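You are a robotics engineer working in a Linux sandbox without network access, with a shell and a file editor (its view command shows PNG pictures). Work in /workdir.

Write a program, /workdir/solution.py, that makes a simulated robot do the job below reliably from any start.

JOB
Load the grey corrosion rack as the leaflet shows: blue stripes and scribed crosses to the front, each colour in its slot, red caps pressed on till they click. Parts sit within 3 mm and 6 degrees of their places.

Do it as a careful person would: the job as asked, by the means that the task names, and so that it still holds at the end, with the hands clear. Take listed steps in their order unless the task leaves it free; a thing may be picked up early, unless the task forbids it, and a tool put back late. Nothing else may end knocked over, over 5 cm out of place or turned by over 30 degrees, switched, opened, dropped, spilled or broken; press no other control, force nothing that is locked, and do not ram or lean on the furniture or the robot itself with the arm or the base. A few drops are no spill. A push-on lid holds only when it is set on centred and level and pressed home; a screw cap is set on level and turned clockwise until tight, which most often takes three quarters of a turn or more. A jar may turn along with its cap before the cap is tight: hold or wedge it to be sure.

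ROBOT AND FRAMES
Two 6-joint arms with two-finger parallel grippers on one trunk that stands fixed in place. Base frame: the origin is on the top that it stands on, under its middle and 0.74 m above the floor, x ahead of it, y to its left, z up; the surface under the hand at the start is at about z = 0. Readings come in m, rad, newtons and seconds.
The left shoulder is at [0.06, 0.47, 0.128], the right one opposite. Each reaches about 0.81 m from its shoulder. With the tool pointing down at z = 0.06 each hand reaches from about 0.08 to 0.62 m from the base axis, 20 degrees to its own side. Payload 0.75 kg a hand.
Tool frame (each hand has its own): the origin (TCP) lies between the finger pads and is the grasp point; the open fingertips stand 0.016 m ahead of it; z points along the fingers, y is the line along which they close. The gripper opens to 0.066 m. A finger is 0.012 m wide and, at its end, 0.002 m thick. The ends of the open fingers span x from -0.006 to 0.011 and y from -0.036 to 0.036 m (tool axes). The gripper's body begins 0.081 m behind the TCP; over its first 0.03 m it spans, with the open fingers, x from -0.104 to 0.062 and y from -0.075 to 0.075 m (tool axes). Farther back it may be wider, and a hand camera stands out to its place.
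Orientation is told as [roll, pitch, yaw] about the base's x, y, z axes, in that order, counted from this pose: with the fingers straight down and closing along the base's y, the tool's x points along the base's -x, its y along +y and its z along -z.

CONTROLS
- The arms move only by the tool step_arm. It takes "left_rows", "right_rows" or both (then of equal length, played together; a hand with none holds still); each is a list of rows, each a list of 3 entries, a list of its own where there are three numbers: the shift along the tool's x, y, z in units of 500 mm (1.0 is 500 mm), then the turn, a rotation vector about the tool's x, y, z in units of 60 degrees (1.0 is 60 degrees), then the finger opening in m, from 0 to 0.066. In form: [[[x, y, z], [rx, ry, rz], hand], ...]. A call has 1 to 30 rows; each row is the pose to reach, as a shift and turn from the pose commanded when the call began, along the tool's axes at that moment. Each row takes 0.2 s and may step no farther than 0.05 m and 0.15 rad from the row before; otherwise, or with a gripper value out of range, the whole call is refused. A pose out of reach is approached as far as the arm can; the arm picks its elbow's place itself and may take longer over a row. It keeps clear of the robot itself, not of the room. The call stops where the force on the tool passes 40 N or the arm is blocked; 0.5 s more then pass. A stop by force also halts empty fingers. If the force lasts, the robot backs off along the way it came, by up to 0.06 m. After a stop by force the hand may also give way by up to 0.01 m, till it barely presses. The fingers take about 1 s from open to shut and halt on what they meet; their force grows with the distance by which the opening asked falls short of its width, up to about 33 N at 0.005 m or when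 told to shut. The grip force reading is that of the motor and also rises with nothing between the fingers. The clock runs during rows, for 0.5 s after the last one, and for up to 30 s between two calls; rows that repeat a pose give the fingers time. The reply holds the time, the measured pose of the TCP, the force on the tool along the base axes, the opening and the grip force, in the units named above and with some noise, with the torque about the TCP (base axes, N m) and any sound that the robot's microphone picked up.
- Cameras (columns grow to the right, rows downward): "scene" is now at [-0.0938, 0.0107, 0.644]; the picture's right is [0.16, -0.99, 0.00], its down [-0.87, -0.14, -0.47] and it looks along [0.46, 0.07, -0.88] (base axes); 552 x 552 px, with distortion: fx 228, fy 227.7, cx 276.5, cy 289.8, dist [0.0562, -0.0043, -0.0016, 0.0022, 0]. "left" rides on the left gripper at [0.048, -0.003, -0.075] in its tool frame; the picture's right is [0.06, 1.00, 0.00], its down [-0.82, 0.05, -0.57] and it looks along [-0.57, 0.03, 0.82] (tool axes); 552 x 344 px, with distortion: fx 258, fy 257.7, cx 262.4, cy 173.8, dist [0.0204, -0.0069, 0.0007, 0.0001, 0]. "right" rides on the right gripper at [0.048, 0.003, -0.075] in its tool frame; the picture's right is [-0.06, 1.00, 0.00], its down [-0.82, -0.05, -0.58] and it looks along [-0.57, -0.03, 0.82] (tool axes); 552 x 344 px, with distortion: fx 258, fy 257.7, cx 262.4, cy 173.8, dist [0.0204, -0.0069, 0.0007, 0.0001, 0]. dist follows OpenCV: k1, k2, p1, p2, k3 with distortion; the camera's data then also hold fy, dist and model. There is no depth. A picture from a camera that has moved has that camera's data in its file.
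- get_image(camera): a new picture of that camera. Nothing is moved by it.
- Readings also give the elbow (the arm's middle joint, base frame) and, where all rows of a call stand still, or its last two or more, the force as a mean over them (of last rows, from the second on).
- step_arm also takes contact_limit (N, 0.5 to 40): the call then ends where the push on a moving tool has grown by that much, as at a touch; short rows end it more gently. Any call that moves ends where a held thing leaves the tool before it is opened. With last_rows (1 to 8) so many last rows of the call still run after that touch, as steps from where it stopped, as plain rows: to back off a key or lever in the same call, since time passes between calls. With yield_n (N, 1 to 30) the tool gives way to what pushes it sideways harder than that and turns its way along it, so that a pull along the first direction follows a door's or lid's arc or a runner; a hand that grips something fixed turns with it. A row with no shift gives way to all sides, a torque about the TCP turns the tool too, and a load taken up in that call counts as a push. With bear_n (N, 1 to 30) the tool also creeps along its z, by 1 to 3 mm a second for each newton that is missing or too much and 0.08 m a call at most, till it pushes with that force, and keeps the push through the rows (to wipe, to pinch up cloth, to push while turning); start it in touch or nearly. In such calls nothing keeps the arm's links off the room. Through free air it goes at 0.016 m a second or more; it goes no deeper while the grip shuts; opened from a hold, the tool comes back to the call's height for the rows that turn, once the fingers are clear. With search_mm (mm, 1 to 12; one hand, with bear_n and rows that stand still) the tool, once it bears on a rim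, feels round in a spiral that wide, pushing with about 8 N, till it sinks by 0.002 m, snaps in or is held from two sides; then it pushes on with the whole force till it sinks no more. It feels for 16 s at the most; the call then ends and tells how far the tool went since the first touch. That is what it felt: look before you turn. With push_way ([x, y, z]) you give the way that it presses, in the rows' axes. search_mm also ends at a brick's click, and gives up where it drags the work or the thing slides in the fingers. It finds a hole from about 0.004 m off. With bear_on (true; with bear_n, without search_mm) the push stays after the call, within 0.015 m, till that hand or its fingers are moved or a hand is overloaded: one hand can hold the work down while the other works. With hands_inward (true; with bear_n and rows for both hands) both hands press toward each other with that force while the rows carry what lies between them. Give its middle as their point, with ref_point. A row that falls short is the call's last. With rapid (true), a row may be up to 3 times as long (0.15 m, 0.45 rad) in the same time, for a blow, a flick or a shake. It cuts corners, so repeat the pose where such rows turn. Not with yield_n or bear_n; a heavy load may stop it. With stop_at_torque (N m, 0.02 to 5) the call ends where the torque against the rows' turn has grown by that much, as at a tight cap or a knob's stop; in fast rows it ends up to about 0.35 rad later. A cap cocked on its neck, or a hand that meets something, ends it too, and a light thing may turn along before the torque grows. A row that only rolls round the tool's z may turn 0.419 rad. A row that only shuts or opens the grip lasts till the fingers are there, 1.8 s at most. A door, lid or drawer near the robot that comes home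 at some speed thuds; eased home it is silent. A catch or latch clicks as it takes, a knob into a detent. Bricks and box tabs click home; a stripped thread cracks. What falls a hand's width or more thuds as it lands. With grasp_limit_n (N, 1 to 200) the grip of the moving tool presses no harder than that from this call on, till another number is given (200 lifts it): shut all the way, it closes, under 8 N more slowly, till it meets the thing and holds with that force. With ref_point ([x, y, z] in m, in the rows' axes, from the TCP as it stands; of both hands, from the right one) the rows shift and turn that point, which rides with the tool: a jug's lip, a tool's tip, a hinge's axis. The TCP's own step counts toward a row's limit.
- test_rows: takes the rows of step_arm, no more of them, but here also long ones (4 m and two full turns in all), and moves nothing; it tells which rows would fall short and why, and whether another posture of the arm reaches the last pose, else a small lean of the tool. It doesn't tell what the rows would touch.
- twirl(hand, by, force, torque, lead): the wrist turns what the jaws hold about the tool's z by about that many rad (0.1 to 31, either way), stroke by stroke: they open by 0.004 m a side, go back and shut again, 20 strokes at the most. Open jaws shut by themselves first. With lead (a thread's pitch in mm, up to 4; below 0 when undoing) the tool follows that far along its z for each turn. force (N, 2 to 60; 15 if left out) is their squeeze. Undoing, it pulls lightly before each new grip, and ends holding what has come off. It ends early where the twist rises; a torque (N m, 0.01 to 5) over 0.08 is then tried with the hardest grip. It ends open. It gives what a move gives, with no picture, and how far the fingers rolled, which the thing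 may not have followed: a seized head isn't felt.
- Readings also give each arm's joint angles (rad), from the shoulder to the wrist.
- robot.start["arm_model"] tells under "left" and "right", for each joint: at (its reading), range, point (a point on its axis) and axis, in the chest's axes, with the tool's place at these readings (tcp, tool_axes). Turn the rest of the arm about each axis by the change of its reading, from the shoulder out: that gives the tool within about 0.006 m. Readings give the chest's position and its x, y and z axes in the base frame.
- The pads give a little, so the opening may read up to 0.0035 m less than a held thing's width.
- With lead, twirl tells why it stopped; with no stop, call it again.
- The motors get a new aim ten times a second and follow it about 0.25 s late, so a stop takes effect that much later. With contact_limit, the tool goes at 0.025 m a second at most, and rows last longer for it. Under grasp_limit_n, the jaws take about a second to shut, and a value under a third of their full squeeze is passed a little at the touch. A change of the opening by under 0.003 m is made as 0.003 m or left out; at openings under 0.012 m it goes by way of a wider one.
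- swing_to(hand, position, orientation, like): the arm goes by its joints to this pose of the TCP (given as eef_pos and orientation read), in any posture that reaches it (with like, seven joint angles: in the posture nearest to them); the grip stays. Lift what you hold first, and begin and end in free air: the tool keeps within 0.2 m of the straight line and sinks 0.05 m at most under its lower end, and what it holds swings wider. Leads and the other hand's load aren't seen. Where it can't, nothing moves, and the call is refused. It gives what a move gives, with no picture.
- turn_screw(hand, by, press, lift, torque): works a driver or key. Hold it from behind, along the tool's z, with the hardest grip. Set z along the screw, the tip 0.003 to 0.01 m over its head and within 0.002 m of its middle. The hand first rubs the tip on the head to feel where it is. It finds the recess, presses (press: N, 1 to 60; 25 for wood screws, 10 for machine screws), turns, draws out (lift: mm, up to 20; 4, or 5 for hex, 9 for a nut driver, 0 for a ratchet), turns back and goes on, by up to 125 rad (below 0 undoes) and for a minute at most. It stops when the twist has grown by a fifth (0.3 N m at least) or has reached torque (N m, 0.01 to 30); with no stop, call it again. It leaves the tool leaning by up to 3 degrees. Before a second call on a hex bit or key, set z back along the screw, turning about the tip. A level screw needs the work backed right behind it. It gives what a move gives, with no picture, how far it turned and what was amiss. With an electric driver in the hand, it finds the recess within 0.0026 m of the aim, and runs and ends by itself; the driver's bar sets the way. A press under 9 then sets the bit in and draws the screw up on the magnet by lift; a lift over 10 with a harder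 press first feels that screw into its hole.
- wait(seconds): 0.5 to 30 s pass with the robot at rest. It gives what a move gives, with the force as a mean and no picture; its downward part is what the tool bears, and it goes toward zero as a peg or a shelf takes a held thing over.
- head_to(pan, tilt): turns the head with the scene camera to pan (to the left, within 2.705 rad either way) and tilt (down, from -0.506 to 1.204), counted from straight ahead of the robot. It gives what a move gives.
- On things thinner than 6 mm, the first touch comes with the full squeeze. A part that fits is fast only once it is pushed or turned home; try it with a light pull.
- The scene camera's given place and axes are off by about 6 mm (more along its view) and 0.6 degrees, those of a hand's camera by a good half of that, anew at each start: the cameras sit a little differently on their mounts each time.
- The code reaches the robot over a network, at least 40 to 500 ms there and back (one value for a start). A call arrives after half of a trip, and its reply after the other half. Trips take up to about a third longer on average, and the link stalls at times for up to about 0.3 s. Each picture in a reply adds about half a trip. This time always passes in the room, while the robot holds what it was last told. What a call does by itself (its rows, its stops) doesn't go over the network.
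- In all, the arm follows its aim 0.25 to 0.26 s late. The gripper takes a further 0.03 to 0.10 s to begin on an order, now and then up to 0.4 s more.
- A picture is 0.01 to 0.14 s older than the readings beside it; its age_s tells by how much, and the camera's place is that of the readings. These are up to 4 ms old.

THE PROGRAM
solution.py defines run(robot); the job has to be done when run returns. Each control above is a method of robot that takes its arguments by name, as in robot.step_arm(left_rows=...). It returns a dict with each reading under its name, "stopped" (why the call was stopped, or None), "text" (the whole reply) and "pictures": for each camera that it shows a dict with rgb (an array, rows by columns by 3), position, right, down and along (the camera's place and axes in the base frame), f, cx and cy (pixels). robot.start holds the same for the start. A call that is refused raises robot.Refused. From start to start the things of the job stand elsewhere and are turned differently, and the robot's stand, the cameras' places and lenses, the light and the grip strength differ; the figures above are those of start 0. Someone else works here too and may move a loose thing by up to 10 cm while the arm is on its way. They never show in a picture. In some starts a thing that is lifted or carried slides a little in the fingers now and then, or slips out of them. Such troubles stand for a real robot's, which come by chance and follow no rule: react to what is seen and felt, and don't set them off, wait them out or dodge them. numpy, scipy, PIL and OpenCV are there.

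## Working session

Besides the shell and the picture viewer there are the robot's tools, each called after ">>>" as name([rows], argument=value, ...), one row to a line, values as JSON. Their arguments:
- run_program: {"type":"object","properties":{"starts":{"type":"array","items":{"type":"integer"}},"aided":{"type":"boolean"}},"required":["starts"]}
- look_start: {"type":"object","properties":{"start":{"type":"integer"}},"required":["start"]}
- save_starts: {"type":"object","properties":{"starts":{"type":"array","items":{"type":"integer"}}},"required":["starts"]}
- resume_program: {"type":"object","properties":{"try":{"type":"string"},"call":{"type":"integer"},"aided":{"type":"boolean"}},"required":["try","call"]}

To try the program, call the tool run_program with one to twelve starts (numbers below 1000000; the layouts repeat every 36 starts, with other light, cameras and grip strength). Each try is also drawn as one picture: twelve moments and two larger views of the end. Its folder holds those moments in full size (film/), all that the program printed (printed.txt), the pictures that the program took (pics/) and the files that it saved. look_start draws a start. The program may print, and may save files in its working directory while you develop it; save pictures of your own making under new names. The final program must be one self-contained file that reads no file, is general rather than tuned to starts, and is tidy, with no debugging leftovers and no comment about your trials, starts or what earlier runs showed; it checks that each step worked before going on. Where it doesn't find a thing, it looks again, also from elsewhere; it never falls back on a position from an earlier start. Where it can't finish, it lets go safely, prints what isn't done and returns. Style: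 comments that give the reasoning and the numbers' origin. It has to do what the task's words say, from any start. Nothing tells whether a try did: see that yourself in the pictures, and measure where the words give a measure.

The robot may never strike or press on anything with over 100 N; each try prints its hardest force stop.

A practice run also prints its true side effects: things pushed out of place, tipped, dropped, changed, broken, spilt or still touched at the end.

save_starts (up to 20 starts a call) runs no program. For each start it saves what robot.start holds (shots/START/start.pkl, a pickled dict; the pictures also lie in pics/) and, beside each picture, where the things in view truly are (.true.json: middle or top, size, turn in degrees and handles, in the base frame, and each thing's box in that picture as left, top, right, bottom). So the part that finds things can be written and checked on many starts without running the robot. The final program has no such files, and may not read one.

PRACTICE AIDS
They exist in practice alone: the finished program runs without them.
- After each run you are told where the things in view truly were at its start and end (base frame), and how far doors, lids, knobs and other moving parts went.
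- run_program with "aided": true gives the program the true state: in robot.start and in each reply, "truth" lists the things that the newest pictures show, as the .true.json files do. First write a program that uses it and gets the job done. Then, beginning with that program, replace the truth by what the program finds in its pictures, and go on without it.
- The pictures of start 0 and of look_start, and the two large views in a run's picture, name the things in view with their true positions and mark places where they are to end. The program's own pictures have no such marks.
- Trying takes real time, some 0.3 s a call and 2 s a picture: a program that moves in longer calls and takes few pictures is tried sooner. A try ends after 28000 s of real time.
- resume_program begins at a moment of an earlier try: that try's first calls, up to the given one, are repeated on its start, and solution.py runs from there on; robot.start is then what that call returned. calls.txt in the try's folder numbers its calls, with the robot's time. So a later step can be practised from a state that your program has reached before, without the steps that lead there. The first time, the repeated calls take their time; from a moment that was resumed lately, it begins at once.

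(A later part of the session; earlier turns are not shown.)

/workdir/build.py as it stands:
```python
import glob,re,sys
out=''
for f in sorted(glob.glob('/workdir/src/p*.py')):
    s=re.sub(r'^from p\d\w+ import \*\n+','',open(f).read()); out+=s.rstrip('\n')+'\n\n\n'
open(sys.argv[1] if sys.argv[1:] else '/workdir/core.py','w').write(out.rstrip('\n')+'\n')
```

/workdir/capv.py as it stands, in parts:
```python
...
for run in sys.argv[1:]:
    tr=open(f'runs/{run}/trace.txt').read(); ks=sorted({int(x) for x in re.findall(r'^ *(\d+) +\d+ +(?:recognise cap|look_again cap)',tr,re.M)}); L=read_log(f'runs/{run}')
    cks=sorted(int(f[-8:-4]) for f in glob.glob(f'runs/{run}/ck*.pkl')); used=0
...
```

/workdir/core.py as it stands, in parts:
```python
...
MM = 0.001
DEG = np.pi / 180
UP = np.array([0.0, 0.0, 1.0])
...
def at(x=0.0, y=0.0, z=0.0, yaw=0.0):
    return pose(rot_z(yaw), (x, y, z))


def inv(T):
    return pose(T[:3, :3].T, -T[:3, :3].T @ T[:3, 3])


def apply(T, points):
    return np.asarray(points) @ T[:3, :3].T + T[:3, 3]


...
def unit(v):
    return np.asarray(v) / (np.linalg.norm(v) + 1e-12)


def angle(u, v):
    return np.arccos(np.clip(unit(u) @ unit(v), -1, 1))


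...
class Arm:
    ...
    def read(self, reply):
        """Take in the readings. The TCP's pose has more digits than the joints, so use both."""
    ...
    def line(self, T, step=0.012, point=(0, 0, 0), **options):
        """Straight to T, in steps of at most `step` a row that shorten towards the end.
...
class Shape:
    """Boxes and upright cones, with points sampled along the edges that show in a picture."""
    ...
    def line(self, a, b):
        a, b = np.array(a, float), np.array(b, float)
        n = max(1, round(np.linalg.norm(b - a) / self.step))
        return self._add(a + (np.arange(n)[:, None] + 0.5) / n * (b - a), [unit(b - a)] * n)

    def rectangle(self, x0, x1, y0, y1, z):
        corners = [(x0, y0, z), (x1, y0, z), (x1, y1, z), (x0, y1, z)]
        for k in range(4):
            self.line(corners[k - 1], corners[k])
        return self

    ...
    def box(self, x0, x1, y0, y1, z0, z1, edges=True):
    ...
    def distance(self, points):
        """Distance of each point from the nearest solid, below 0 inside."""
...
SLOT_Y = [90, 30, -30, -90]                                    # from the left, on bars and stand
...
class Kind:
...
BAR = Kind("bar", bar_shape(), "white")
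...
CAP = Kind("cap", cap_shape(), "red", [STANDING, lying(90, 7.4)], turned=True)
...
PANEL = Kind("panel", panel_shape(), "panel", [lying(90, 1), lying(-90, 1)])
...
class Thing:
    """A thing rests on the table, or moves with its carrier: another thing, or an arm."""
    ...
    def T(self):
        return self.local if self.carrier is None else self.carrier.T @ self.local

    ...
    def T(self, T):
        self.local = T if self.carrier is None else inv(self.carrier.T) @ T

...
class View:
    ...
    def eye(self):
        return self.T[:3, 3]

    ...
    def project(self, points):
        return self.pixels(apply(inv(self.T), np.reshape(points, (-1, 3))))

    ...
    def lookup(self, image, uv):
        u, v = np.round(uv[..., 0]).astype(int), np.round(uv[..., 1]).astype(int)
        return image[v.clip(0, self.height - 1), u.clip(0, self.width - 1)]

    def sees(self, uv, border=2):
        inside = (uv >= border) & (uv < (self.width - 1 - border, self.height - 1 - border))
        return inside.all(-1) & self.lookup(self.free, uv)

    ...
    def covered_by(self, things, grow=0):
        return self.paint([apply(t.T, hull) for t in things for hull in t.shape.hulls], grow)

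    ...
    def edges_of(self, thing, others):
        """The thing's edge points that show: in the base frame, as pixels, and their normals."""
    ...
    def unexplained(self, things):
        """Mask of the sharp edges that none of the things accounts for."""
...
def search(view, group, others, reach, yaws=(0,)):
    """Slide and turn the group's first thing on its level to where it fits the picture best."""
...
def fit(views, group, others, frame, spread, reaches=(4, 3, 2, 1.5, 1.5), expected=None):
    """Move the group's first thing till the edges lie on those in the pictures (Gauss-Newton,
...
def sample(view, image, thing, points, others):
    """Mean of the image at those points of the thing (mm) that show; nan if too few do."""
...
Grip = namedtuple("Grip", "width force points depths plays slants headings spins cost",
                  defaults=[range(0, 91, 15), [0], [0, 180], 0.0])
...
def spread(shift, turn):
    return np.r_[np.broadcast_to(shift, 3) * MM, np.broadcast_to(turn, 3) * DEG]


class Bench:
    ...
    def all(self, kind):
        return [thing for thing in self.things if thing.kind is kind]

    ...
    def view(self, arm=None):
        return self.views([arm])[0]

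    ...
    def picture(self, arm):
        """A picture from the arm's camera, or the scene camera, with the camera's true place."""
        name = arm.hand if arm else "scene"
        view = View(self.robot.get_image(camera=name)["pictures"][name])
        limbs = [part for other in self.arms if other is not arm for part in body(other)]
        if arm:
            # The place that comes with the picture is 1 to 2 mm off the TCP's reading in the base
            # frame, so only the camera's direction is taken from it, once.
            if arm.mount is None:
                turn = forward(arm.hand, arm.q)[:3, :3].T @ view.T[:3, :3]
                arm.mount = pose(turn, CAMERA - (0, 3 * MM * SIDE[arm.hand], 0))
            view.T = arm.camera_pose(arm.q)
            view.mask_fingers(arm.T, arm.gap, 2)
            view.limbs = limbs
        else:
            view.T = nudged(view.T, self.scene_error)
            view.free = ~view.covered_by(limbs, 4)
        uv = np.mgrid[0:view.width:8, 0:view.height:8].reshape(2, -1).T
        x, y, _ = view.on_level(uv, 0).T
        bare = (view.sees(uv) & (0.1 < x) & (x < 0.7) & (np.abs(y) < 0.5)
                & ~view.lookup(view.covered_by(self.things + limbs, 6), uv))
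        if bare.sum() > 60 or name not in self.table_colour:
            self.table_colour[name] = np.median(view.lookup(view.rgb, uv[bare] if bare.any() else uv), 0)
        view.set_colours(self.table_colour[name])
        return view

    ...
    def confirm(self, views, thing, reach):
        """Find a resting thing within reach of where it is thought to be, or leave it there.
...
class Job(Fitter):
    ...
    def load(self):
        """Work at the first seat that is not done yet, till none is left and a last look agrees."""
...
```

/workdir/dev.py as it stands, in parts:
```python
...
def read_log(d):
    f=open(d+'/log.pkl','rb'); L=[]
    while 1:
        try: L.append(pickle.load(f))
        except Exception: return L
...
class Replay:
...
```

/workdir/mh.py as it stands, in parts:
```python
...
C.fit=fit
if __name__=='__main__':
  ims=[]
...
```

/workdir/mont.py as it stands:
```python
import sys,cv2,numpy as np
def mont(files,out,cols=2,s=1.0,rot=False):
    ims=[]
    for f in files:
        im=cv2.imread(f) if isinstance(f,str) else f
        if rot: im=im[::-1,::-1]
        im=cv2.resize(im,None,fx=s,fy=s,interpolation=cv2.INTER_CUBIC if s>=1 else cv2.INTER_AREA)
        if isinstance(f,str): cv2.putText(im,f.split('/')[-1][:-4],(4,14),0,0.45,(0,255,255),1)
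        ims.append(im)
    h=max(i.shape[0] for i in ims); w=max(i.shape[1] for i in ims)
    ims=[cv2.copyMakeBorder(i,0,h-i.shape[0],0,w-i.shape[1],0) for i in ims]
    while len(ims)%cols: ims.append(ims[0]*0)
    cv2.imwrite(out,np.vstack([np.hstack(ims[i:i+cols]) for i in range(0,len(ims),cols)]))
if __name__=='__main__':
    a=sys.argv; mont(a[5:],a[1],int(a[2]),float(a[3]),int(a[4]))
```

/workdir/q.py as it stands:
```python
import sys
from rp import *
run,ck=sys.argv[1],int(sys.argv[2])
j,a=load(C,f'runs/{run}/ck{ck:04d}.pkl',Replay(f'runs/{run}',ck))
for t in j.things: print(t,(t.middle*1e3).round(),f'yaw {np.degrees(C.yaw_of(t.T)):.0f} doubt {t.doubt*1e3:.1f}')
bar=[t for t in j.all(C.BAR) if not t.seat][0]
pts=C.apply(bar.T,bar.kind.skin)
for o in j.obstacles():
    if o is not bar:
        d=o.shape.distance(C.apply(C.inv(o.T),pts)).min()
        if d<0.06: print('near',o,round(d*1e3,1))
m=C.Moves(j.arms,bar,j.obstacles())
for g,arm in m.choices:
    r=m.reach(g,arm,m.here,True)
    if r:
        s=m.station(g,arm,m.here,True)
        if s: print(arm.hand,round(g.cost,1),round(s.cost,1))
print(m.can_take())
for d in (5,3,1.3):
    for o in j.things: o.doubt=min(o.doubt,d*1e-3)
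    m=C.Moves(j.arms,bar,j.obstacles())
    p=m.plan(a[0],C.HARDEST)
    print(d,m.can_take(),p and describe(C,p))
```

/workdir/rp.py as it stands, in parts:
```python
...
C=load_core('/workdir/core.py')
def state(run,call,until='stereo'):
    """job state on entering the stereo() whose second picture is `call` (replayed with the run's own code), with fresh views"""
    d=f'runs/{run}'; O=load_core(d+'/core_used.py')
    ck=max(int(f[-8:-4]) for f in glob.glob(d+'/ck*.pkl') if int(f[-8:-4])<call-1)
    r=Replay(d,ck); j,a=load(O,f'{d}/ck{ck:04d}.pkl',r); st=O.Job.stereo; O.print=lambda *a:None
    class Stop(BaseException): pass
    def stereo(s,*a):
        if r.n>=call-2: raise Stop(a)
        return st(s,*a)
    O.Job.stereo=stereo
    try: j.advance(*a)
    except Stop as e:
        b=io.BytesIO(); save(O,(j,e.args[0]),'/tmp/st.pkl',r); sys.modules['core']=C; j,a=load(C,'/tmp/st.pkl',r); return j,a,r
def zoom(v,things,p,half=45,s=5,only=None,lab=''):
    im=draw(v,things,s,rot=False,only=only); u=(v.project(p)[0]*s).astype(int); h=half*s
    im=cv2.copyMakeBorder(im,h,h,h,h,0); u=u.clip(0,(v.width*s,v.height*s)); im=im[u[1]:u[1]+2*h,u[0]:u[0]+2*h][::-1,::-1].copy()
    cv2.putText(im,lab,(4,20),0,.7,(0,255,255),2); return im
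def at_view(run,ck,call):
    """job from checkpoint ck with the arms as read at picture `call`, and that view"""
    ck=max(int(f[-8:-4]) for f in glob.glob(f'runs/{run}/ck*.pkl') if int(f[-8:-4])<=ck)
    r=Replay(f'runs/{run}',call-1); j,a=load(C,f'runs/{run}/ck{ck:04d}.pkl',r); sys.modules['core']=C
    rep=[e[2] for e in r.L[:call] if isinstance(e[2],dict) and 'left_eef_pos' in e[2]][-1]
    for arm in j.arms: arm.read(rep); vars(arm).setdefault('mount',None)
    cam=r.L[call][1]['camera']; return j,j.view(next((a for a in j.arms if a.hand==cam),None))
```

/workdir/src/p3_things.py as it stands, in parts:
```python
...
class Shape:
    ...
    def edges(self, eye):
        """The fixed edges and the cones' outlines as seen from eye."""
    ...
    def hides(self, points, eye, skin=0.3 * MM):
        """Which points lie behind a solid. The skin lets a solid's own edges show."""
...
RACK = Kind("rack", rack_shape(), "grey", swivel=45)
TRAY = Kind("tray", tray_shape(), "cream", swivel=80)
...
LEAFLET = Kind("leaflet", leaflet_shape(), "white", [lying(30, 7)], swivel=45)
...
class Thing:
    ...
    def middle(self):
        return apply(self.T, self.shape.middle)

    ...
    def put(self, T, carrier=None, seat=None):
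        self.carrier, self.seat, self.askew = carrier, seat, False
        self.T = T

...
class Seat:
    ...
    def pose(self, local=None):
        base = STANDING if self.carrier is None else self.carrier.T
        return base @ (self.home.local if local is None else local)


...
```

View /workdir/v/a.png

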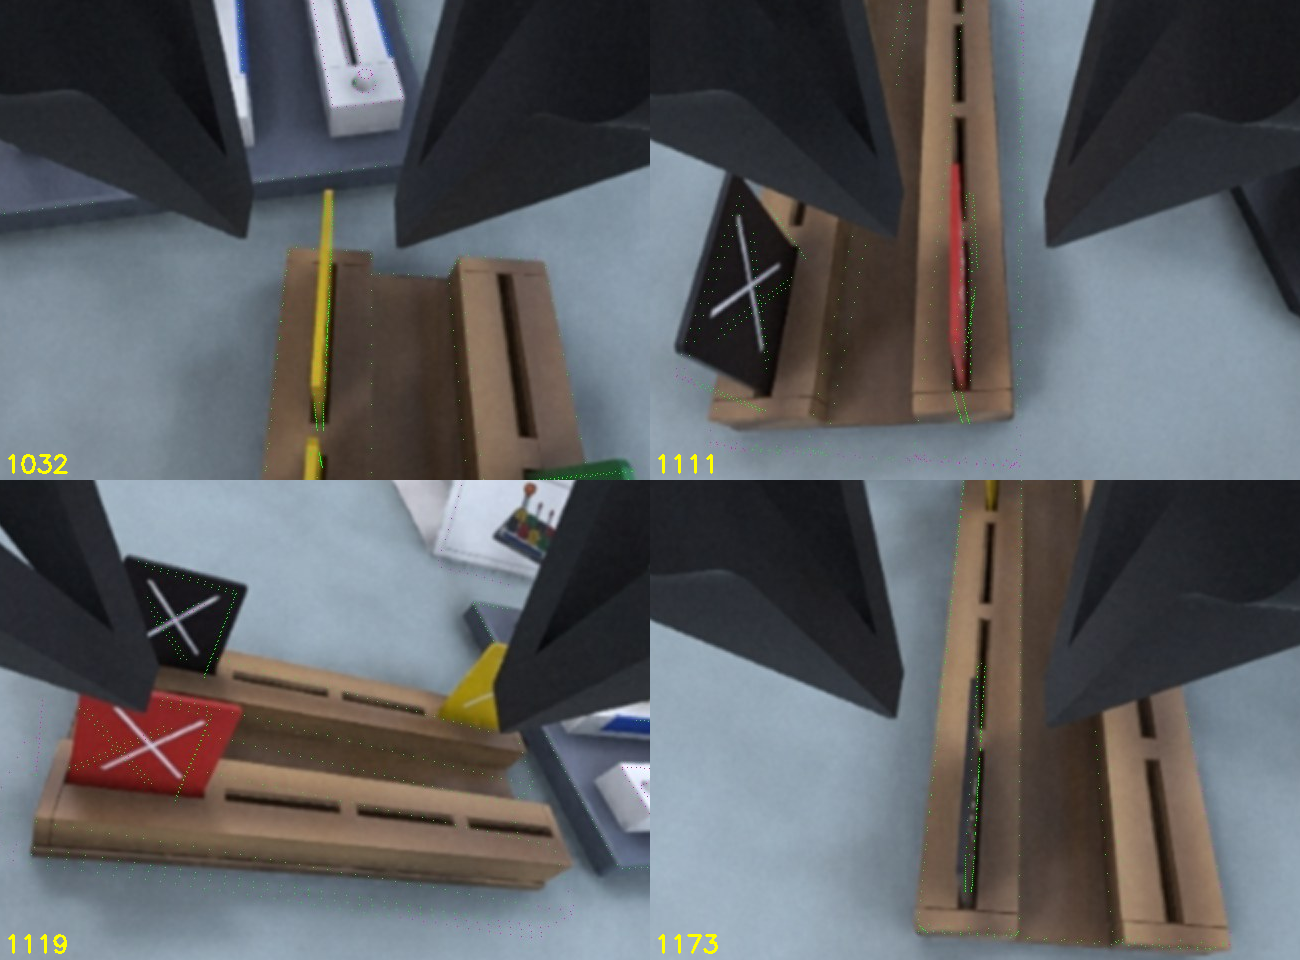

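```bash
cd /workdir && python pa.py <<'E'
@@ 3
TRAY_FUNNELS = [(0, 48), (0, -48)]
TRAY_RODS = [(-80, -25), (-80, -74.5)]
====
TRAY_FUNNELS = [(-4.3, 48), (-4.3, -48)]
TRAY_RODS = [(-79.6, -25), (-79.6, -74.5)]
@@ 3
        shape.box(x - 15.5, x + 15.5, -124, 124, 8, 30)
====
        shape.box(x - 15.5, x + 15.5, -124, 124, 8, 30)
        for y in SLOT_Y:
            shape.rectangle(x - 2.3, x + 2.3, y - 26, y + 26, 30)
@@ 3
               for lean, depth, cost in ((17, 15, 0), (9, 9, 0.7), (0, 5.2, 1.5))]
====
               for lean, depth, cost in ((17, 15, 0), (9, 9, 0.7), (4.5, 6.7, 1.5), (0, 5.2, 2.8))]
@@ 5
    """Turn the bar's frame so that the blue stripe is at its front. The stripe is 1.5 mm thick
...
def read_panel(
====
    """Turn the bar's frame so that the blue stripe is at its front. If the face towards the camera
    is plain, the stripe is on the other one."""
    side = np.sign(apply(inv(bar.T), view.eye)[0])
    blue = sample(view, view.colours["blue"], bar, [(16 * side, y, 13) for y in range(-100, 101, 5)], others)
    if not (abs(unit(view.eye - bar.middle) @ bar.T[:3, 0]) > 0.2 and abs(blue - 0.35) > 0.15):
        return False
    if (blue > 0.35) != (side < 0):
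        bar.T = bar.T @ at(0.8 * MM, yaw=np.pi)
    return True


@@ 6
    """The things as obstacles, as they stand at this moment."""
====
    """The things as obstacles, as they stand at this moment. Their heights are not in doubt."""
@@ 6
        self.high = np.array([c.max(0) + thing.doubt for c, thing in zip(corners, things)])
====
        self.high = np.array([c.max(0) + thing.doubt * (1 - UP) for c, thing in zip(corners, things)])
@@ 6
                least = min(least, thing.shape.distance(apply(self.backs[k], near)).min() - thing.doubt)
====
                beside = thing.shape.distance(apply(self.backs[k], near)) - thing.doubt
                least = min(least, np.maximum(beside, near[:, 2] - self.high[k, 2]).min())
@@ 6
    CAP: [Grip(15, 16, [(0, 11)], [7, 10, 13], [7, 3.5]),
====
    CAP: [Grip(15, 16, [(0, 11), (0, 6)], [7, 10, 13], [7, 3.5]),
@@ 6
    BAR: [Grip(31, 33, [(0, 13), (30, 13), (-30, 13)], [6, 10], [9, 4], [0, 10, 20, 30, 40, 48], [90, -90])],
====
    BAR: [Grip(31, 33, [(0, 13), (30, 13), (-30, 13)], [6, 10, 13], [9, 4], [0, 10, 20, 30, 40, 48], [90, -90])],
@@ 9
        for thing in [self.rack] + [self.stand] * (seat.kind is PANEL) + free:
====
        for thing in [self.rack] + [self.stand] * (seat.kind in (BAR, PANEL)) + free:
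E
python q.py 023_start8 389|tail -4; python q.py 023_start9 400 | tail -4; cat > q2.py <<'E'
from rp import *
# stand slot model check and stripe reading over logged pictures
for run in ['023_start5','023_start7','023_start8','023_start9']:
    d=f'runs/{run}'; L=read_log(d); out=[]; st=[]
    cks=sorted(int(f[-8:-4]) for f in glob.glob(d+'/ck*.pkl')); r=Replay(d,0)
    for call in [n for n,e in enumerate(L) if e[0]=='get_image' and e[1]['camera']!='scene' and n>320][::2]:
        ck=max(c for c in cks if c<call); r.n=call-1
        j,a=load(C,f'{d}/ck{ck:04d}.pkl',r)
        rep=[e[2] for e in L[:call] if isinstance(e[2],dict) and 'left_eef_pos' in e[2]][-1]
        for arm in j.arms: arm.read(rep)
        v=j.picture(next(a for a in j.arms if a.hand==L[call][1]['camera']))
        for b in j.all(C.BAR):
            if np.linalg.norm(b.middle-v.eye)<.4 and j.confirm([v],b,.01):
                side=np.sign(C.apply(C.inv(b.T),v.eye)[0]); c=abs(C.unit(v.eye-b.middle)@b.T[:3,0])
                if c>.2: out.append(C.sample(v,v.colours['blue'],b,[(16*side,y,13) for y in range(-100,101,5)],j.things))
        s=j.stand
        if np.linalg.norm(s.middle-v.eye)<.3 and j.confirm([v],s,.01):
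            for x in C.STAND_ROWS:
              for e in (-2.3,2.3):
                sh=C.Shape(3).box(0,.01,0,.01,0,.01,edges=False)
                for y in C.SLOT_Y: sh.line((x+e,y-24,30),(x+e,y+24,30))
                t=C.Thing(C.Kind('e',sh,None),s.T); oth=[o for o in j.things if o is not s]
                t.shape.radius=.13
                if len(v.edges_of(t,oth)[0])>25 and C.fit([v],[t],oth,s.T,C.spread((1.5,.01,.01),.01),(2,1.5,1.5))[0]>.5: st.append((x,e,(C.inv(s.T)@t.T)[0,3]*1e3))
    print(run,np.sort(np.round(out,2))[~np.isnan(np.sort(out))][::3].tolist())
    print({k:(len(a),round(float(np.median(a)),2)) for k in {s[:2] for s in st} for a in [[s[2] for s in st if s[:2]==k]]})
E
python q2.py
```

```text
True
5 True left bar [408. 427.  -0.] -> [347.   5.  29.] cost 4.9 (g2.3 pick 0.3 put 2.4) slant 0 cam high open 49 depth 5 q [-0.   0.2  2.  -0.   0.9 -1.5] [-1.   0.6  1.1 -0.   1.3 -2.5]
3 True left bar [408. 427.  -0.] -> [347.   5.  29.] cost 4.9 (g2.3 pick 0.3 put 2.4) slant 0 cam high open 49 depth 5 q [-0.   0.2  2.  -0.   0.9 -1.5] [-1.   0.6  1.1 -0.   1.3 -2.5]
1.3 True left bar [408. 427.  -0.] -> [347.   5.  29.] cost 4.9 (g2.3 pick 0.3 put 2.4) slant 0 cam high open 49 depth 5 q [-0.   0.2  2.  -0.   0.9 -1.5] [-1.   0.6  1.1 -0.   1.3 -2.5]
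True
5 True None
3 True None
1.3 True None
023_start5 [0.0, 0.0, 0.0, 0.71, 1.0, 1.0, 1.0, 1.0, 1.0]
{(32, -2.3): (5, -0.58), (-32, 2.3): (1, -0.39), (-32, -2.3): (2, -0.23), (32, 2.3): (1, -0.7)}
023_start7 [0.0, 0.0, 0.0, 0.0, 0.0, 0.0, 0.61, 1.0, 1.0, 1.0, 1.0, 1.0, 1.0, 1.0, 1.0, 1.0, 1.0, 1.0, 1.0, 1.0, 1.0, 1.0, 1.0]
{(32, -2.3): (5, -0.6), (-32, 2.3): (2, -0.02), (-32, -2.3): (5, 0.37)}
023_start8 [0.65, 1.0, 1.0, 1.0]
{(-32, 2.3): (1, 1.22), (-32, -2.3): (1, -0.86)}
023_start9 [0.0, 1.0, 1.0, 1.0]
{(32, -2.3): (2, -0.44), (-32, 2.3): (1, 0.85), (-32, -2.3): (1, 0.13)}
```

```bash
cd /workdir && sed -i 's/shape.rectangle(x - 2.3, x + 2.3/shape.rectangle(x - 2.5, x + 2.5/' src/p3_things.py && python pa.py <<'E'
@@ 5
def sample(view, image, thing, points, others):
====
def votes(view, thing, others, points):
    """For each point: 1 if the picture speaks for the thing being there, -1 if against, else 0."""
    if thing.colour:
        image = view.colours["bright" if thing.kind is BAR else thing.colour]
        mute = [t for t in others if t.colour == thing.colour or t.kind is LEAFLET]
    else:
        image = view.unexplained(others).astype(np.float32)
        mute = [t for t in others if t.kind not in (RACK, TRAY)]
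    # Closing fills a panel's cross, and the plain areas between the edges of a rod or tube.
    size = int((4 if thing.colour else 12) * MM * view.focal[0] / np.linalg.norm(points.mean(0) - view.eye)) + 2
    image = 2 * cv2.morphologyEx(image, cv2.MORPH_CLOSE, np.ones((size, size))) - 1
    uv = view.project(points)
    found = view.lookup(np.where(view.covered_by(mute, 1), image.clip(None, 0) * bool(thing.colour), image), uv)
    found *= view.sees(uv)
    for other in others + view.limbs:
        behind = np.flatnonzero(view.lookup(view.covered_by([other]), uv) & (found != 0))
        back = inv(other.T)
        found[behind[other.shape.hides(apply(back, points[behind]), apply(back, view.eye))]] = 0
    return found


def locate(views, thing, things, spot, reach):
    """Find a part in any pose, such as it takes when it falls on something, within reach of the
    spot. The pictures vote for the cells of a grid; random poses climb to where their surface
    gathers the most votes, and the best are fitted to the edges. Returns the share of edges found."""
    others, shape, random = [t for t in things if t is not thing], thing.shape, np.random.default_rng(0)
    cell = (reach + shape.radius) / 32
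    corner = np.r_[spot[:2] - 32 * cell, max(spot[2] - 32 * cell, 0)]
    points = corner + cell * np.indices((65, 65, 65)).reshape(3, -1).T
    grid = sum(votes(view, thing, others, points) for view in views).reshape(65, 65, 65)
    grid = gaussian_filter(grid / len(views), 0.6)
    skin = 0.93 * (random.permutation(thing.kind.skin)[:90] - shape.middle)

    def score(turns, middles):
        cells = (skin @ turns.transpose(0, 2, 1) + middles[:, None] - corner) / cell
        return map_coordinates(grid, cells.T, order=1, cval=-1).mean(0)

    chance = grid.ravel().clip(0) ** 4 + 1e-12
    middles = points[random.choice(len(points), 1500, p=chance / chance.sum())]
    turns = Rotation.random(len(middles), random_state=0).as_matrix()
    scores = score(turns, middles)
    for size in np.geomspace(0.5, 0.02, 70):
        steps = random.normal(0, size, (2, len(middles), 3))
        tried = Rotation.from_rotvec(steps[0]).as_matrix() @ turns, middles + steps[1] * shape.radius / 3
        new = score(*tried)
        better = new > scores
        turns[better], middles[better], scores[better] = tried[0][better], tried[1][better], new[better]
    results = [(0.0, 0.0, thing.T)]
    for _ in range(4):
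        k = scores.argmax()
        # The outline is much the same with the part turned end over end, or back to front.
        for flip in ((1, 1, 1), (1, -1, -1), (-1, -1, 1), (-1, 1, -1))[:2 if thing.kind.turned else 4]:
            thing.T = pose(turns[k] * flip, middles[k]) @ at(*-shape.middle)
            share = fit(views, [thing], things, at(*middles[k]), spread(5, 10), (6, 4, 3, 2, 1.5, 1.5))[0]
            gathered = score(thing.T[None, :3, :3], thing.middle[None])[0]
            results.append((share + gathered + 0.02 * thing.T[2, 2], share * (gathered > 0.15), thing.T))
        scores[(np.linalg.norm(middles - middles[k], axis=1) < 0.2 * shape.radius)
               & (np.abs(turns[:, :, 2] @ turns[k][:, 2]) > 0.97)] = -1
    _, share, thing.T = max(results, key=lambda result: result[0])
    return share


def sample(view, image, thing, points, others):
@@ 1
from scipy.ndimage import maximum_filter
====
from scipy.ndimage import gaussian_filter, map_coordinates, maximum_filter
@@ 7
def spread(shift, turn):
    return np.r_[np.broadcast_to(shift, 3) * MM, np.broadcast_to(turn, 3) * DEG]


====
@@ 1
def exceeds(x, shift, turn):
====
def spread(shift, turn):
    """Expected sizes of a difference of poses, given in mm and degrees."""
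    return np.r_[np.broadcast_to(shift, 3) * MM, np.broadcast_to(turn, 3) * DEG]


def exceeds(x, shift, turn):
E
cat > loc.py <<'E'
from rp import *
def views_at(run,ck,calls):
    d=f'runs/{run}'; L=read_log(d); r=Replay(d,0); ck=max(int(f[-8:-4]) for f in glob.glob(d+'/ck*.pkl') if int(f[-8:-4])<=ck)
    j,a=load(C,f'{d}/ck{ck:04d}.pkl',r); V=[]
    for call in calls:
        while L[call][0]!='get_image': call+=1
        r.n=call-1; rep=[e[2] for e in L[:call] if isinstance(e[2],dict) and 'left_eef_pos' in e[2]][-1]
        for arm in j.arms: arm.read(rep)
        V.append(j.picture(next(a for a in j.arms if a.hand==L[call][1]['camera'])))
    return j,V
def test(run,ck,calls,name,spot,reach=.05):
    j,V=views_at(run,ck,calls); spot=np.array(spot)*1e-3
    t=min((t for t in j.things if str(t)==name),key=lambda t:0 if t.astray else np.linalg.norm(t.middle-spot)); T0=t.T
    t.put(C.NOWHERE); t0=time.time(); s=C.locate(V,t,j.things,spot,reach)
    print(run,calls,name,f'{s:.2f} {time.time()-t0:.1f}s',(t.middle*1e3).round(1),t.T[:3,2].round(2).tolist(),'was',(C.apply(T0,t.shape.middle)*1e3).round(1))
    return [zoom(v,j.things,t.middle if s else spot,60,2,only=[t],lab=f'{c}') for v,c in zip(V,calls)]+[np.zeros((240,240,3),np.uint8)]*(3-len(V))
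if __name__=='__main__':
    ims=test('023_start7',840,(835,837,840),'black panel',(360,-137,64))
    ims+=test('023_start5',1169,(1119,1122,1125),'yellow panel',(321,320,60))
    ims+=test('023_start5',312,(306,309,312),'funnel',(307,-158,46))
    ims+=test('023_start5',276,(296,297),'funnel',(307,-158,46))
    mont(ims,'v/a.png',6,1)
E
python loc.py
```

```text
023_start7 (835, 837, 840) black panel 0.36 2.6s [ 394.7 -116.    66.5] [-0.67, -0.23, 0.71] was [ 357.2 -137.5   79.4]
023_start5 (1119, 1122, 1125) yellow panel 0.00 1.7s [361.8 319.8  42.9] [-0.55, 0.65, 0.52] was [366.3 184.9  64.3]
023_start5 (306, 309, 312) funnel 0.84 1.5s [ 272.4 -176.5   39.5] [-0.87, -0.49, -0.06] was [9000.    0.   36.]
023_start5 (296, 297) funnel 0.37 1.3s [ 297.1 -171.1   96.8] [0.63, 0.69, -0.37] was [ 314.2 -404.6   36.1]
```

View /workdir/v/a.png

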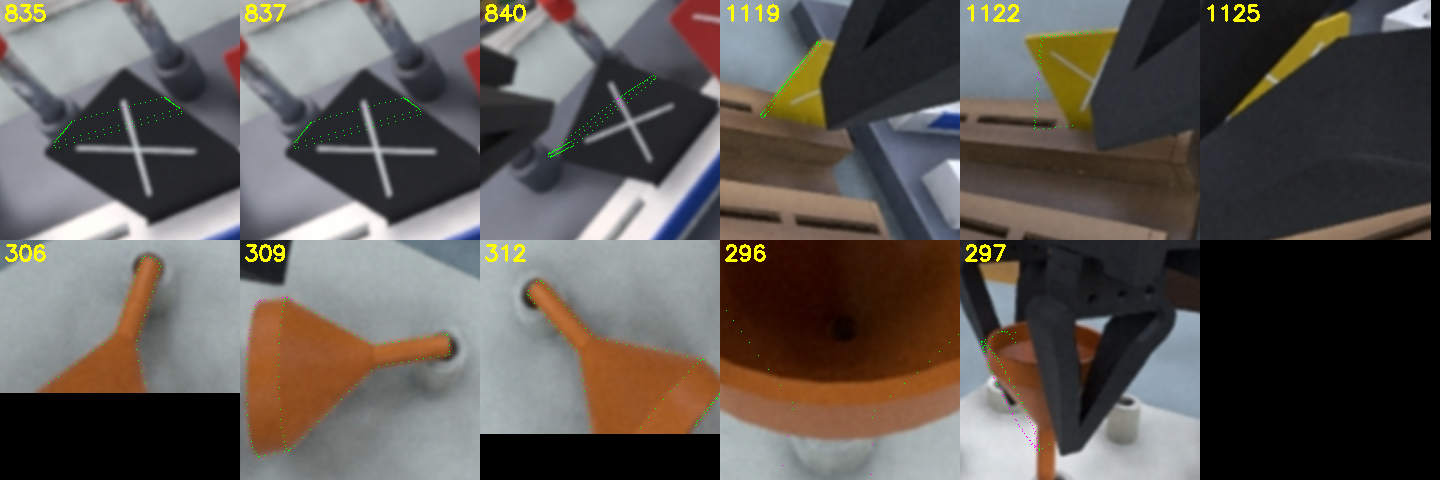

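```bash
cd /workdir && python pa.py <<'E'
@@ 5
    spot. The pictures vote for the cells of a grid; random poses climb to where their surface
...
    results = [(0.0, 0.0, thing.T)]
====
    spot. The pictures vote for the cells of a grid; random poses climb to where the area that they
    show gathers the most votes, and the best are fitted to the edges. Returns the share of edges."""
    others, shape, random = [t for t in things if t is not thing], thing.shape, np.random.default_rng(0)
    cell = (reach + shape.radius) / 32
    corner = np.r_[spot[:2] - 32 * cell, max(spot[2] - 32 * cell, 0)]
    points = corner + cell * np.indices((65, 65, 65)).reshape(3, -1).T
    grids = [gaussian_filter(votes(view, thing, others, points).reshape(65, 65, 65), 0.5) for view in views]
    skin = random.permutation(thing.kind.skin)[:90]
    normals = np.array([shape.distance(skin + d) - shape.distance(skin - d) for d in np.eye(3) * 3 * MM]).T
    normals = np.array([(1, 0, 0) if thing.kind is PANEL else unit(normal) for normal in normals])
    skin = 0.95 * (skin - shape.middle)

    def score(turns, middles):
        cells, total = (skin @ turns.transpose(0, 2, 1) + middles[:, None] - corner) / cell, 0
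        for view, grid in zip(views, grids):
            way = ((view.eye - middles)[:, None] @ turns)[:, 0]
            area = np.abs(way @ normals.T) * np.linalg.norm(view.eye - spot) ** 2 / np.linalg.norm(way, axis=1)[:, None] ** 3
            total = total + (map_coordinates(grid, cells.T, order=1, cval=-1).T * area).mean(1)
        return total / len(views)

    chance = sum(grids).ravel().clip(0) ** 4 + 1e-12
    middles = points[random.choice(len(points), 3000, p=chance / chance.sum())]
    turns = Rotation.random(len(middles), random_state=0).as_matrix()
    scores = score(turns, middles)
    for size in np.geomspace(0.5, 0.02, 90):
        kept = np.argsort(-scores)[:max(len(scores) * 24 // 25, 200)]
        turns, middles, scores = turns[kept], middles[kept], scores[kept]
        steps = random.normal(0, size, (2, len(middles), 3))
        tried = Rotation.from_rotvec(steps[0]).as_matrix() @ turns, middles + steps[1] * shape.radius / 3
        new = score(*tried)
        better = new > scores
        turns[better], middles[better], scores[better] = tried[0][better], tried[1][better], new[better]
@@ 5
share * (gathered > 0.15), thing.T))
====
share * (gathered > 0.1), thing.T))
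E
python loc.py
```

```text
023_start7 (835, 837, 840) black panel 0.81 3.0s [ 367.  -128.6   69. ] [0.3, 0.38, 0.87] was [ 357.2 -137.5   79.4]
023_start5 (1119, 1122, 1125) yellow panel 0.00 2.0s [338.6 316.6  52.7] [0.06, 0.0, 1.0] was [366.3 184.9  64.3]
023_start5 (306, 309, 312) funnel 0.85 2.0s [ 272.4 -176.5   39.6] [-0.87, -0.49, -0.06] was [9000.    0.   36.]
023_start5 (296, 297) funnel 0.00 1.5s [ 284.5 -189.4  152.6] [0.65, 0.65, -0.39] was [ 314.2 -404.6   36.1]
```

View /workdir/v/a.png

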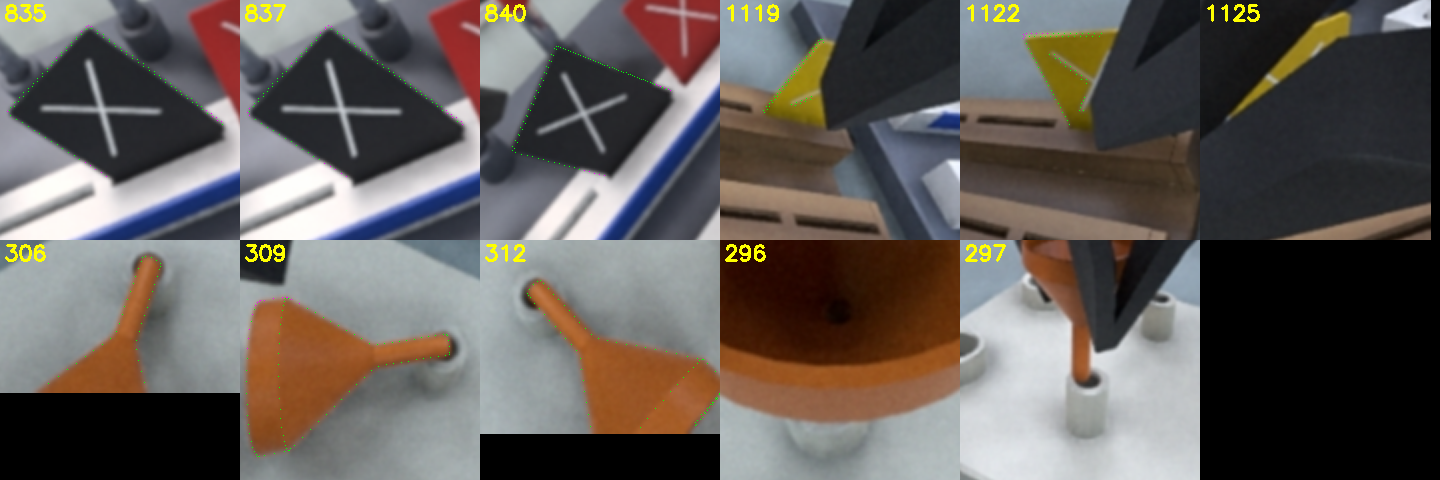

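```bash
cd /workdir && cat > q2.py <<'E'
from loc import *
import re
for run in ['023_start5','023_start7','023_start8','023_start9']:
    tr=open(f'runs/{run}/trace.txt').read(); L=read_log(f'runs/{run}')
    for m in re.finditer(r'(\d+) +\d+ +verify (rod|tube|cap|bar|funnel) -> None',tr):
        n=int(m[1])
        if L[n-1][0]!='get_image': continue
        j,V=views_at(run,n,(n-1,n))
        t=min(j.all(getattr(C,m[2].upper())),key=lambda t:np.linalg.norm(t.middle-j.arms[0].T[:3,3])*0+min(np.linalg.norm(t.middle-a.T[:3,3]) for a in j.arms)+(not t.seat)+(t.seat in j.sources))
        T0=t.T; mid=t.middle; t.put(C.NOWHERE); s=C.locate(V,t,j.things,mid+(.02,-.02,0),.05)
        print(run[-1],n,m[2],f'{s:.2f}',((t.middle-mid)*1e3).round(1),f'{np.degrees(C.angle(t.T[:3,2],T0[:3,2])):.0f}',end=' | ')
    print()
E
python q2.py
```

```text
5 105 rod 0.28 [-56.1 -91.1  81.2] 113 | 5 132 rod 0.47 [-32.4 -62.  110.5] 94 | 5 162 cap 0.86 [-0.1 -0.8  1.2] 2 | 5 204 cap 0.80 [-0.6  0.6  1.2] 6 | 5 248 tube 0.41 [-20.9 -64.2 117.6] 91 | 5 276 tube 0.35 [ 1.5 -0.1 27.7] 18 | 5 877 funnel 0.72 [ 2.   1.  -0.3] 2 | 5 913 bar 0.88 [ 1.3 -0.4 10.8] 136 | 5 943 bar 0.95 [-2.8 -0.3  7.2] 126 | 5 1212 cap 0.00 [-32.4 -26.8 -54.2] 95 | 
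7 104 rod 0.55 [-55.4  33.1 114.5] 81 | 7 131 rod 0.58 [-27.1 -72.7 114.4] 87 | 7 160 cap 0.84 [ 0.2 -0.4  1.9] 2 | 7 243 tube 0.30 [ -7.9 -37.5 119.1] 91 | 7 275 tube 0.41 [ -5.7 -80.8  90.9] 145 | 7 303 funnel 0.39 [ 1.1 -4.2 59. ] 174 | 7 333 funnel 0.43 [ 1.1 -3.  53.2] 173 | 7 513 bar 0.87 [ 3.4 18.5 14.9] 156 | 7 549 bar 0.95 [-3.3  0.4  9.3] 133 | 7 731 bar 0.85 [ 2.6 14.6 17.5] 163 | 7 1277 cap 0.00 [ 1.  -1.8 -2.5] 7 | 7 1277 cap 0.00 [ 1.  -1.8 -2.5] 7 | 7 1277 funnel 0.70 [-1.3 -0.5 -0.2] 3 | 7 1277 funnel 0.70 [-1.3 -0.5 -0.2] 3 | 7 1317 cap 0.00 [ 2.3 -0.4 -2. ] 3 | 7 1317 cap 0.00 [ 2.3 -0.4 -2. ] 3 | 7 1317 funnel 0.68 [ 3.3  1.7 -1.6] 2 | 7 1317 funnel 0.68 [ 3.3  1.7 -1.6] 2 | 
8 105 rod 0.32 [-56.9 -92.4  79.1] 128 | 8 133 rod 0.33 [ 22.3  10.6 118.2] 89 | 8 167 cap 0.83 [-0.2 -0.8  0.9] 2 | 8 208 cap 0.40 [-5.  31.5 30.4] 95 | 8 251 tube 0.35 [ 4.5  2.4 39.2] 173 | 8 280 tube 0.45 [-14.5 -67.4 117.9] 89 | 8 307 tube 0.00 [101.9 -72.5 111.7] 109 | 8 332 funnel 0.76 [0.  0.3 0.4] 0 | 8 358 funnel 0.40 [-12.7 -12.8  42.7] 136 | 8 389 bar 0.96 [-1.7 -0.2  4.2] 122 | 8 519 cap 0.00 [ 1.1 -0.1 -4.1] 169 | 8 519 cap 0.00 [ 1.1 -0.1 -4.1] 169 | 
9 106 rod 0.37 [ 46.2  28.6 109.4] 74 | 9 132 rod 0.43 [-29.5 -67.  112.9] 99 | 9 165 cap 0.82 [-0.6 -1.5  1.8] 2 | 9 209 cap 0.56 [-3.9 24.2 17.3] 9 | 9 254 tube 0.29 [-26.8 -56.7 113.9] 76 | 9 280 tube 0.52 [ 1.2 -0.1  6.8] 0 | 9 306 funnel 0.77 [-0.8 -0.1  1.3] 1 | 9 334 funnel 0.54 [ 5.4 -4.1 57.2] 168 | 9 372 bar 0.16 [ -2.2  57.4 123.7] 105 | 9 400 bar 0.37 [ -1.4 -47.6 139.9] 99 | 9 524 cap 0.00 [-35.7  -5.2 -52.8] 86 | 9 524 cap 0.00 [-35.7  -5.2 -52.8] 86 | 9 524 funnel 0.00 [ 62.4  36.1 -54.4] 29 | 9 524 funnel 0.00 [ 62.4  36.1 -54.4] 29 | 
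```

```bash
cd /workdir && python pa.py <<'E'
@@ 5
    corner = np.r_[spot[:2] - 32 * cell, max(spot[2] - 32 * cell, 0)]
...
    skin = random.permutation(
====
    corner, size = np.r_[spot[:2] - 32 * cell, 0], (65, 65, int((max(spot[2], 0.05) + shape.radius) / cell) + 5)
    points = corner + cell * np.indices(size).reshape(3, -1).T
    grids = [gaussian_filter(votes(view, thing, others, points).reshape(size), 0.5) for view in views]
@@ 5
            area = np.abs(way @ normals.T) * np.linalg.norm(view.eye - spot) ** 2 / np.linalg.norm(way, axis=1)[:, None] ** 3
====
            area = np.abs(way @ normals.T) / np.linalg.norm(way, axis=1)[:, None]
@@ 5
    for size in np.geomspace(0.5, 0.02, 90):
====
    for stride in np.geomspace(0.5, 0.02, 90):
@@ 5
        steps = random.normal(0, size, (2, len(middles), 3))
====
        steps = random.normal(0, stride, (2, len(middles), 3))
@@ 5
            gathered = score(
...
        scores[(np.linalg
====
            gathered = score(thing.T[None, :3, :3], thing.middle[None])[0]
            share *= max(plausibility(view, thing, others) for view in views) * (gathered > 0.04)
            results.append((share + gathered + 0.02 * thing.T[2, 2], share, thing.T))
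@@ 5
    stuck = any(other.shape.distance(apply(inv(other.T), skin)).min() < -4 * MM - other.doubt / 2
                for other in others if other.carrier is not thing)
====
    stuck = any((other.shape.distance(apply(inv(other.T), skin)) < -4 * MM - other.doubt / 2).mean() > 0.2 * sunk
                for other in others if other.carrier is not thing)
@@ 5
def plausibility(view, thing, others):
    """Less than 1 if little of the thing shows, or if it would be stuck in another."""
====
def plausibility(view, thing, others, sunk=False):
    """Less than 1 if little of the thing shows, or if it would be stuck in another. The models
    have no holes, so a part that may have sunk into one is allowed a fifth of itself in there."""
@@ 5
max(plausibility(view, thing, others) for view in views)
====
max(plausibility(view, thing, others, True) for view in views)
E
sed -i 's/verify (rod|tube|cap|bar|funnel) -> None.,tr):/verify (rod|tube|cap|bar|funnel) -> None'"'"',tr[:tr.find("review")-300]):/' q2.py; python loc.py; python q2.py
```

```text
023_start7 (835, 837, 840) black panel 0.65 3.1s [ 369.1 -129.8   63.9] [0.51, 0.38, 0.77] was [ 357.2 -137.5   79.4]
023_start5 (1119, 1122, 1125) yellow panel 0.52 2.1s [342.  316.6  48.8] [0.08, 0.01, 1.0] was [366.3 184.9  64.3]
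023_start5 (306, 309, 312) funnel 0.82 1.8s [ 272.4 -176.4   39.7] [-0.87, -0.49, -0.06] was [9000.    0.   36.]
023_start5 (296, 297) funnel 0.27 1.4s [ 288.1 -173.    82.7] [0.78, 0.6, -0.2] was [ 314.2 -404.6   36.1]
5 105 rod 0.40 [40.4 70.4  2.9] 1 | 5 132 rod 0.58 [ 18.1  32.5 -25.8] 2 | 5 162 cap 0.86 [-0.1 -0.8  1.2] 2 | 5 204 cap 0.78 [-0.6  0.6  1.2] 5 | 5 248 tube 0.50 [-0.8 -0.9 15.1] 174 | 5 276 tube 0.60 [  4.4 -71.  -41.5] 69 | 5 877 funnel 0.63 [ 0.5  2.  -1.3] 1 | 5 913 bar 0.88 [ 3.5 -1.7  8.7] 136 | 5 943 bar 0.59 [ -0.8 -13.3   2.8] 111 | 5 1212 cap 0.00 [-20.2 -18.1 -72.8] 44 | 
7 104 rod 0.00 [104.1  22.8  47.4] 80 | 7 131 rod 0.62 [-60.2 -66.3  38.6] 66 | 7 160 cap 0.83 [ 0.  -0.6  1.4] 2 | 7 243 tube 0.35 [ 1.3  0.1 12.1] 4 | 7 275 tube 0.31 [  11.7 -101.2  -59. ] 92 | 7 303 funnel 0.71 [-0.4 -1.6 -1.1] 2 | 7 333 funnel 0.40 [-7.7 -3.7  2.7] 15 | 7 513 bar 0.17 [   3.6 -196.1   30.4] 84 | 7 549 bar 0.75 [ 0.4 14.2  4.6] 169 | 7 731 bar 0.69 [ 3.5 12.   9.5] 138 | 7 1277 cap 0.00 [8566.3   71.2 -104.1] 1 | 7 1277 cap 0.00 [8566.3   71.2 -104.1] 1 | 7 1277 funnel 0.62 [ 9.5  5.4 -6. ] 2 | 7 1277 funnel 0.62 [ 9.5  5.4 -6. ] 2 | 
8 105 rod 0.39 [61.6 68.8 52.7] 90 | 8 133 rod 0.78 [ 23.8 -68.   -7.4] 63 | 8 167 cap 0.83 [-0.2 -0.8  0.9] 2 | 8 208 cap 0.71 [  5.  -65.1 -54.5] 98 | 8 251 tube 0.39 [  0.3 -69.6 -35.8] 53 | 8 280 tube 0.35 [ 0.6 -0.7 -3.7] 90 | 8 307 tube 0.74 [-0.6  0.1  2.4] 179 | 8 332 funnel 0.75 [0.  0.3 0.4] 0 | 8 358 funnel 0.30 [-16.5 -12.9  14.3] 70 | 8 389 bar 0.89 [3.6 2.4 8.4] 136 | 8 519 cap 0.00 [ 2.5  0.3 -9.3] 31 | 8 519 cap 0.00 [ 2.5  0.3 -9.3] 31 | 
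9 106 rod 0.12 [ 27.4  55.8 -61.4] 87 | 9 132 rod 0.44 [-64.1 -72.7  44.1] 80 | 9 165 cap 0.83 [-0.6 -1.5  1.7] 3 | 9 209 cap 0.56 [-2.4 11.2  9.1] 42 | 9 254 tube 0.35 [-7.2 -8.4  5.1] 35 | 9 280 tube 0.53 [ 1.2 -0.1  7.7] 0 | 9 306 funnel 0.58 [  8.1 -52.6 -28.2] 59 | 9 334 funnel 0.40 [-5.8  2.6  3.9] 16 | 9 372 bar 0.43 [  -7.8 -182.2   48.8] 48 | 9 400 bar 0.95 [0.8 0.5 0.4] 4 | 9 524 cap 0.00 [ -32.1   -4.6 -101.2] 30 | 9 524 cap 0.00 [ -32.1   -4.6 -101.2] 30 | 9 524 funnel 0.00 [-56.2 -67.7 -97.4] 81 | 9 524 funnel 0.00 [-56.2 -67.7 -97.4] 81 | 
```

```bash
cd /workdir && python - <<'E'
import re,glob,numpy as np
S={};M={}
for f in glob.glob('runs/02[0-3]*/trace.txt'):
    last=[]
    for l in open(f):
        m=re.search(r'sits (\w+ )?(rod|tube|cap|bar|funnel|panel) ([\d.]+)',l)
        if m: S.setdefault(m[2],[]).append(float(m[3]))
        m=re.search(r'fit (\w+ )?(rod|tube|cap|bar|funnel|panel) 2v ([\d.]+)',l)
        if m: last.append((m[2],float(m[3])))
        elif 'measure_held' in l and last: M.setdefault(last[-1][0],[]).append(max(s for k,s in last if k==last[-1][0])); last=[]
        elif 'fit' not in l: last=[]
for D in (S,M):
    for k,v in D.items(): print(k,len(v),np.percentile(v,[0,5,10,25,50,90]).round(2))
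    print()
E
cat > q2.py <<'E'
from loc import *
ims=[]
for run,n in [('023_start5',276),('023_start7',243),('023_start7',275),('023_start8',251),('023_start9',254),('023_start9',280)]:
    j,V=views_at(run,n,(n-1,n))
    t=min(j.all(C.TUBE),key=lambda t:min(np.linalg.norm(t.middle-a.T[:3,3]) for a in j.arms)+(t.seat in j.sources))
    ims.append(zoom(V[1],j.things,t.middle,62,3,only=[t],lab=f'{n}'))
mont(ims,'v/a.png',3,1)
E
python q2.py
```

```text
rod 32 [0.56 0.62 0.64 0.7  0.74 0.78]
cap 40 [0.65 0.67 0.71 0.77 0.8  0.85]
tube 35 [0.   0.23 0.25 0.72 0.76 0.84]
funnel 60 [0.   0.   0.18 0.37 0.62 0.78]
bar 29 [0.   0.   0.   0.   0.88 0.93]
panel 115 [0.15 0.51 0.58 0.68 0.74 0.88]

rod 32 [0.52 0.58 0.61 0.64 0.68 0.77]
cap 57 [0.36 0.5  0.55 0.58 0.64 0.79]
tube 36 [0.55 0.56 0.57 0.64 0.7  0.8 ]
funnel 61 [0.23 0.43 0.54 0.61 0.68 0.81]
bar 94 [0.46 0.52 0.52 0.54 0.6  0.84]
panel 159 [0.45 0.62 0.67 0.72 0.78 0.87]
```

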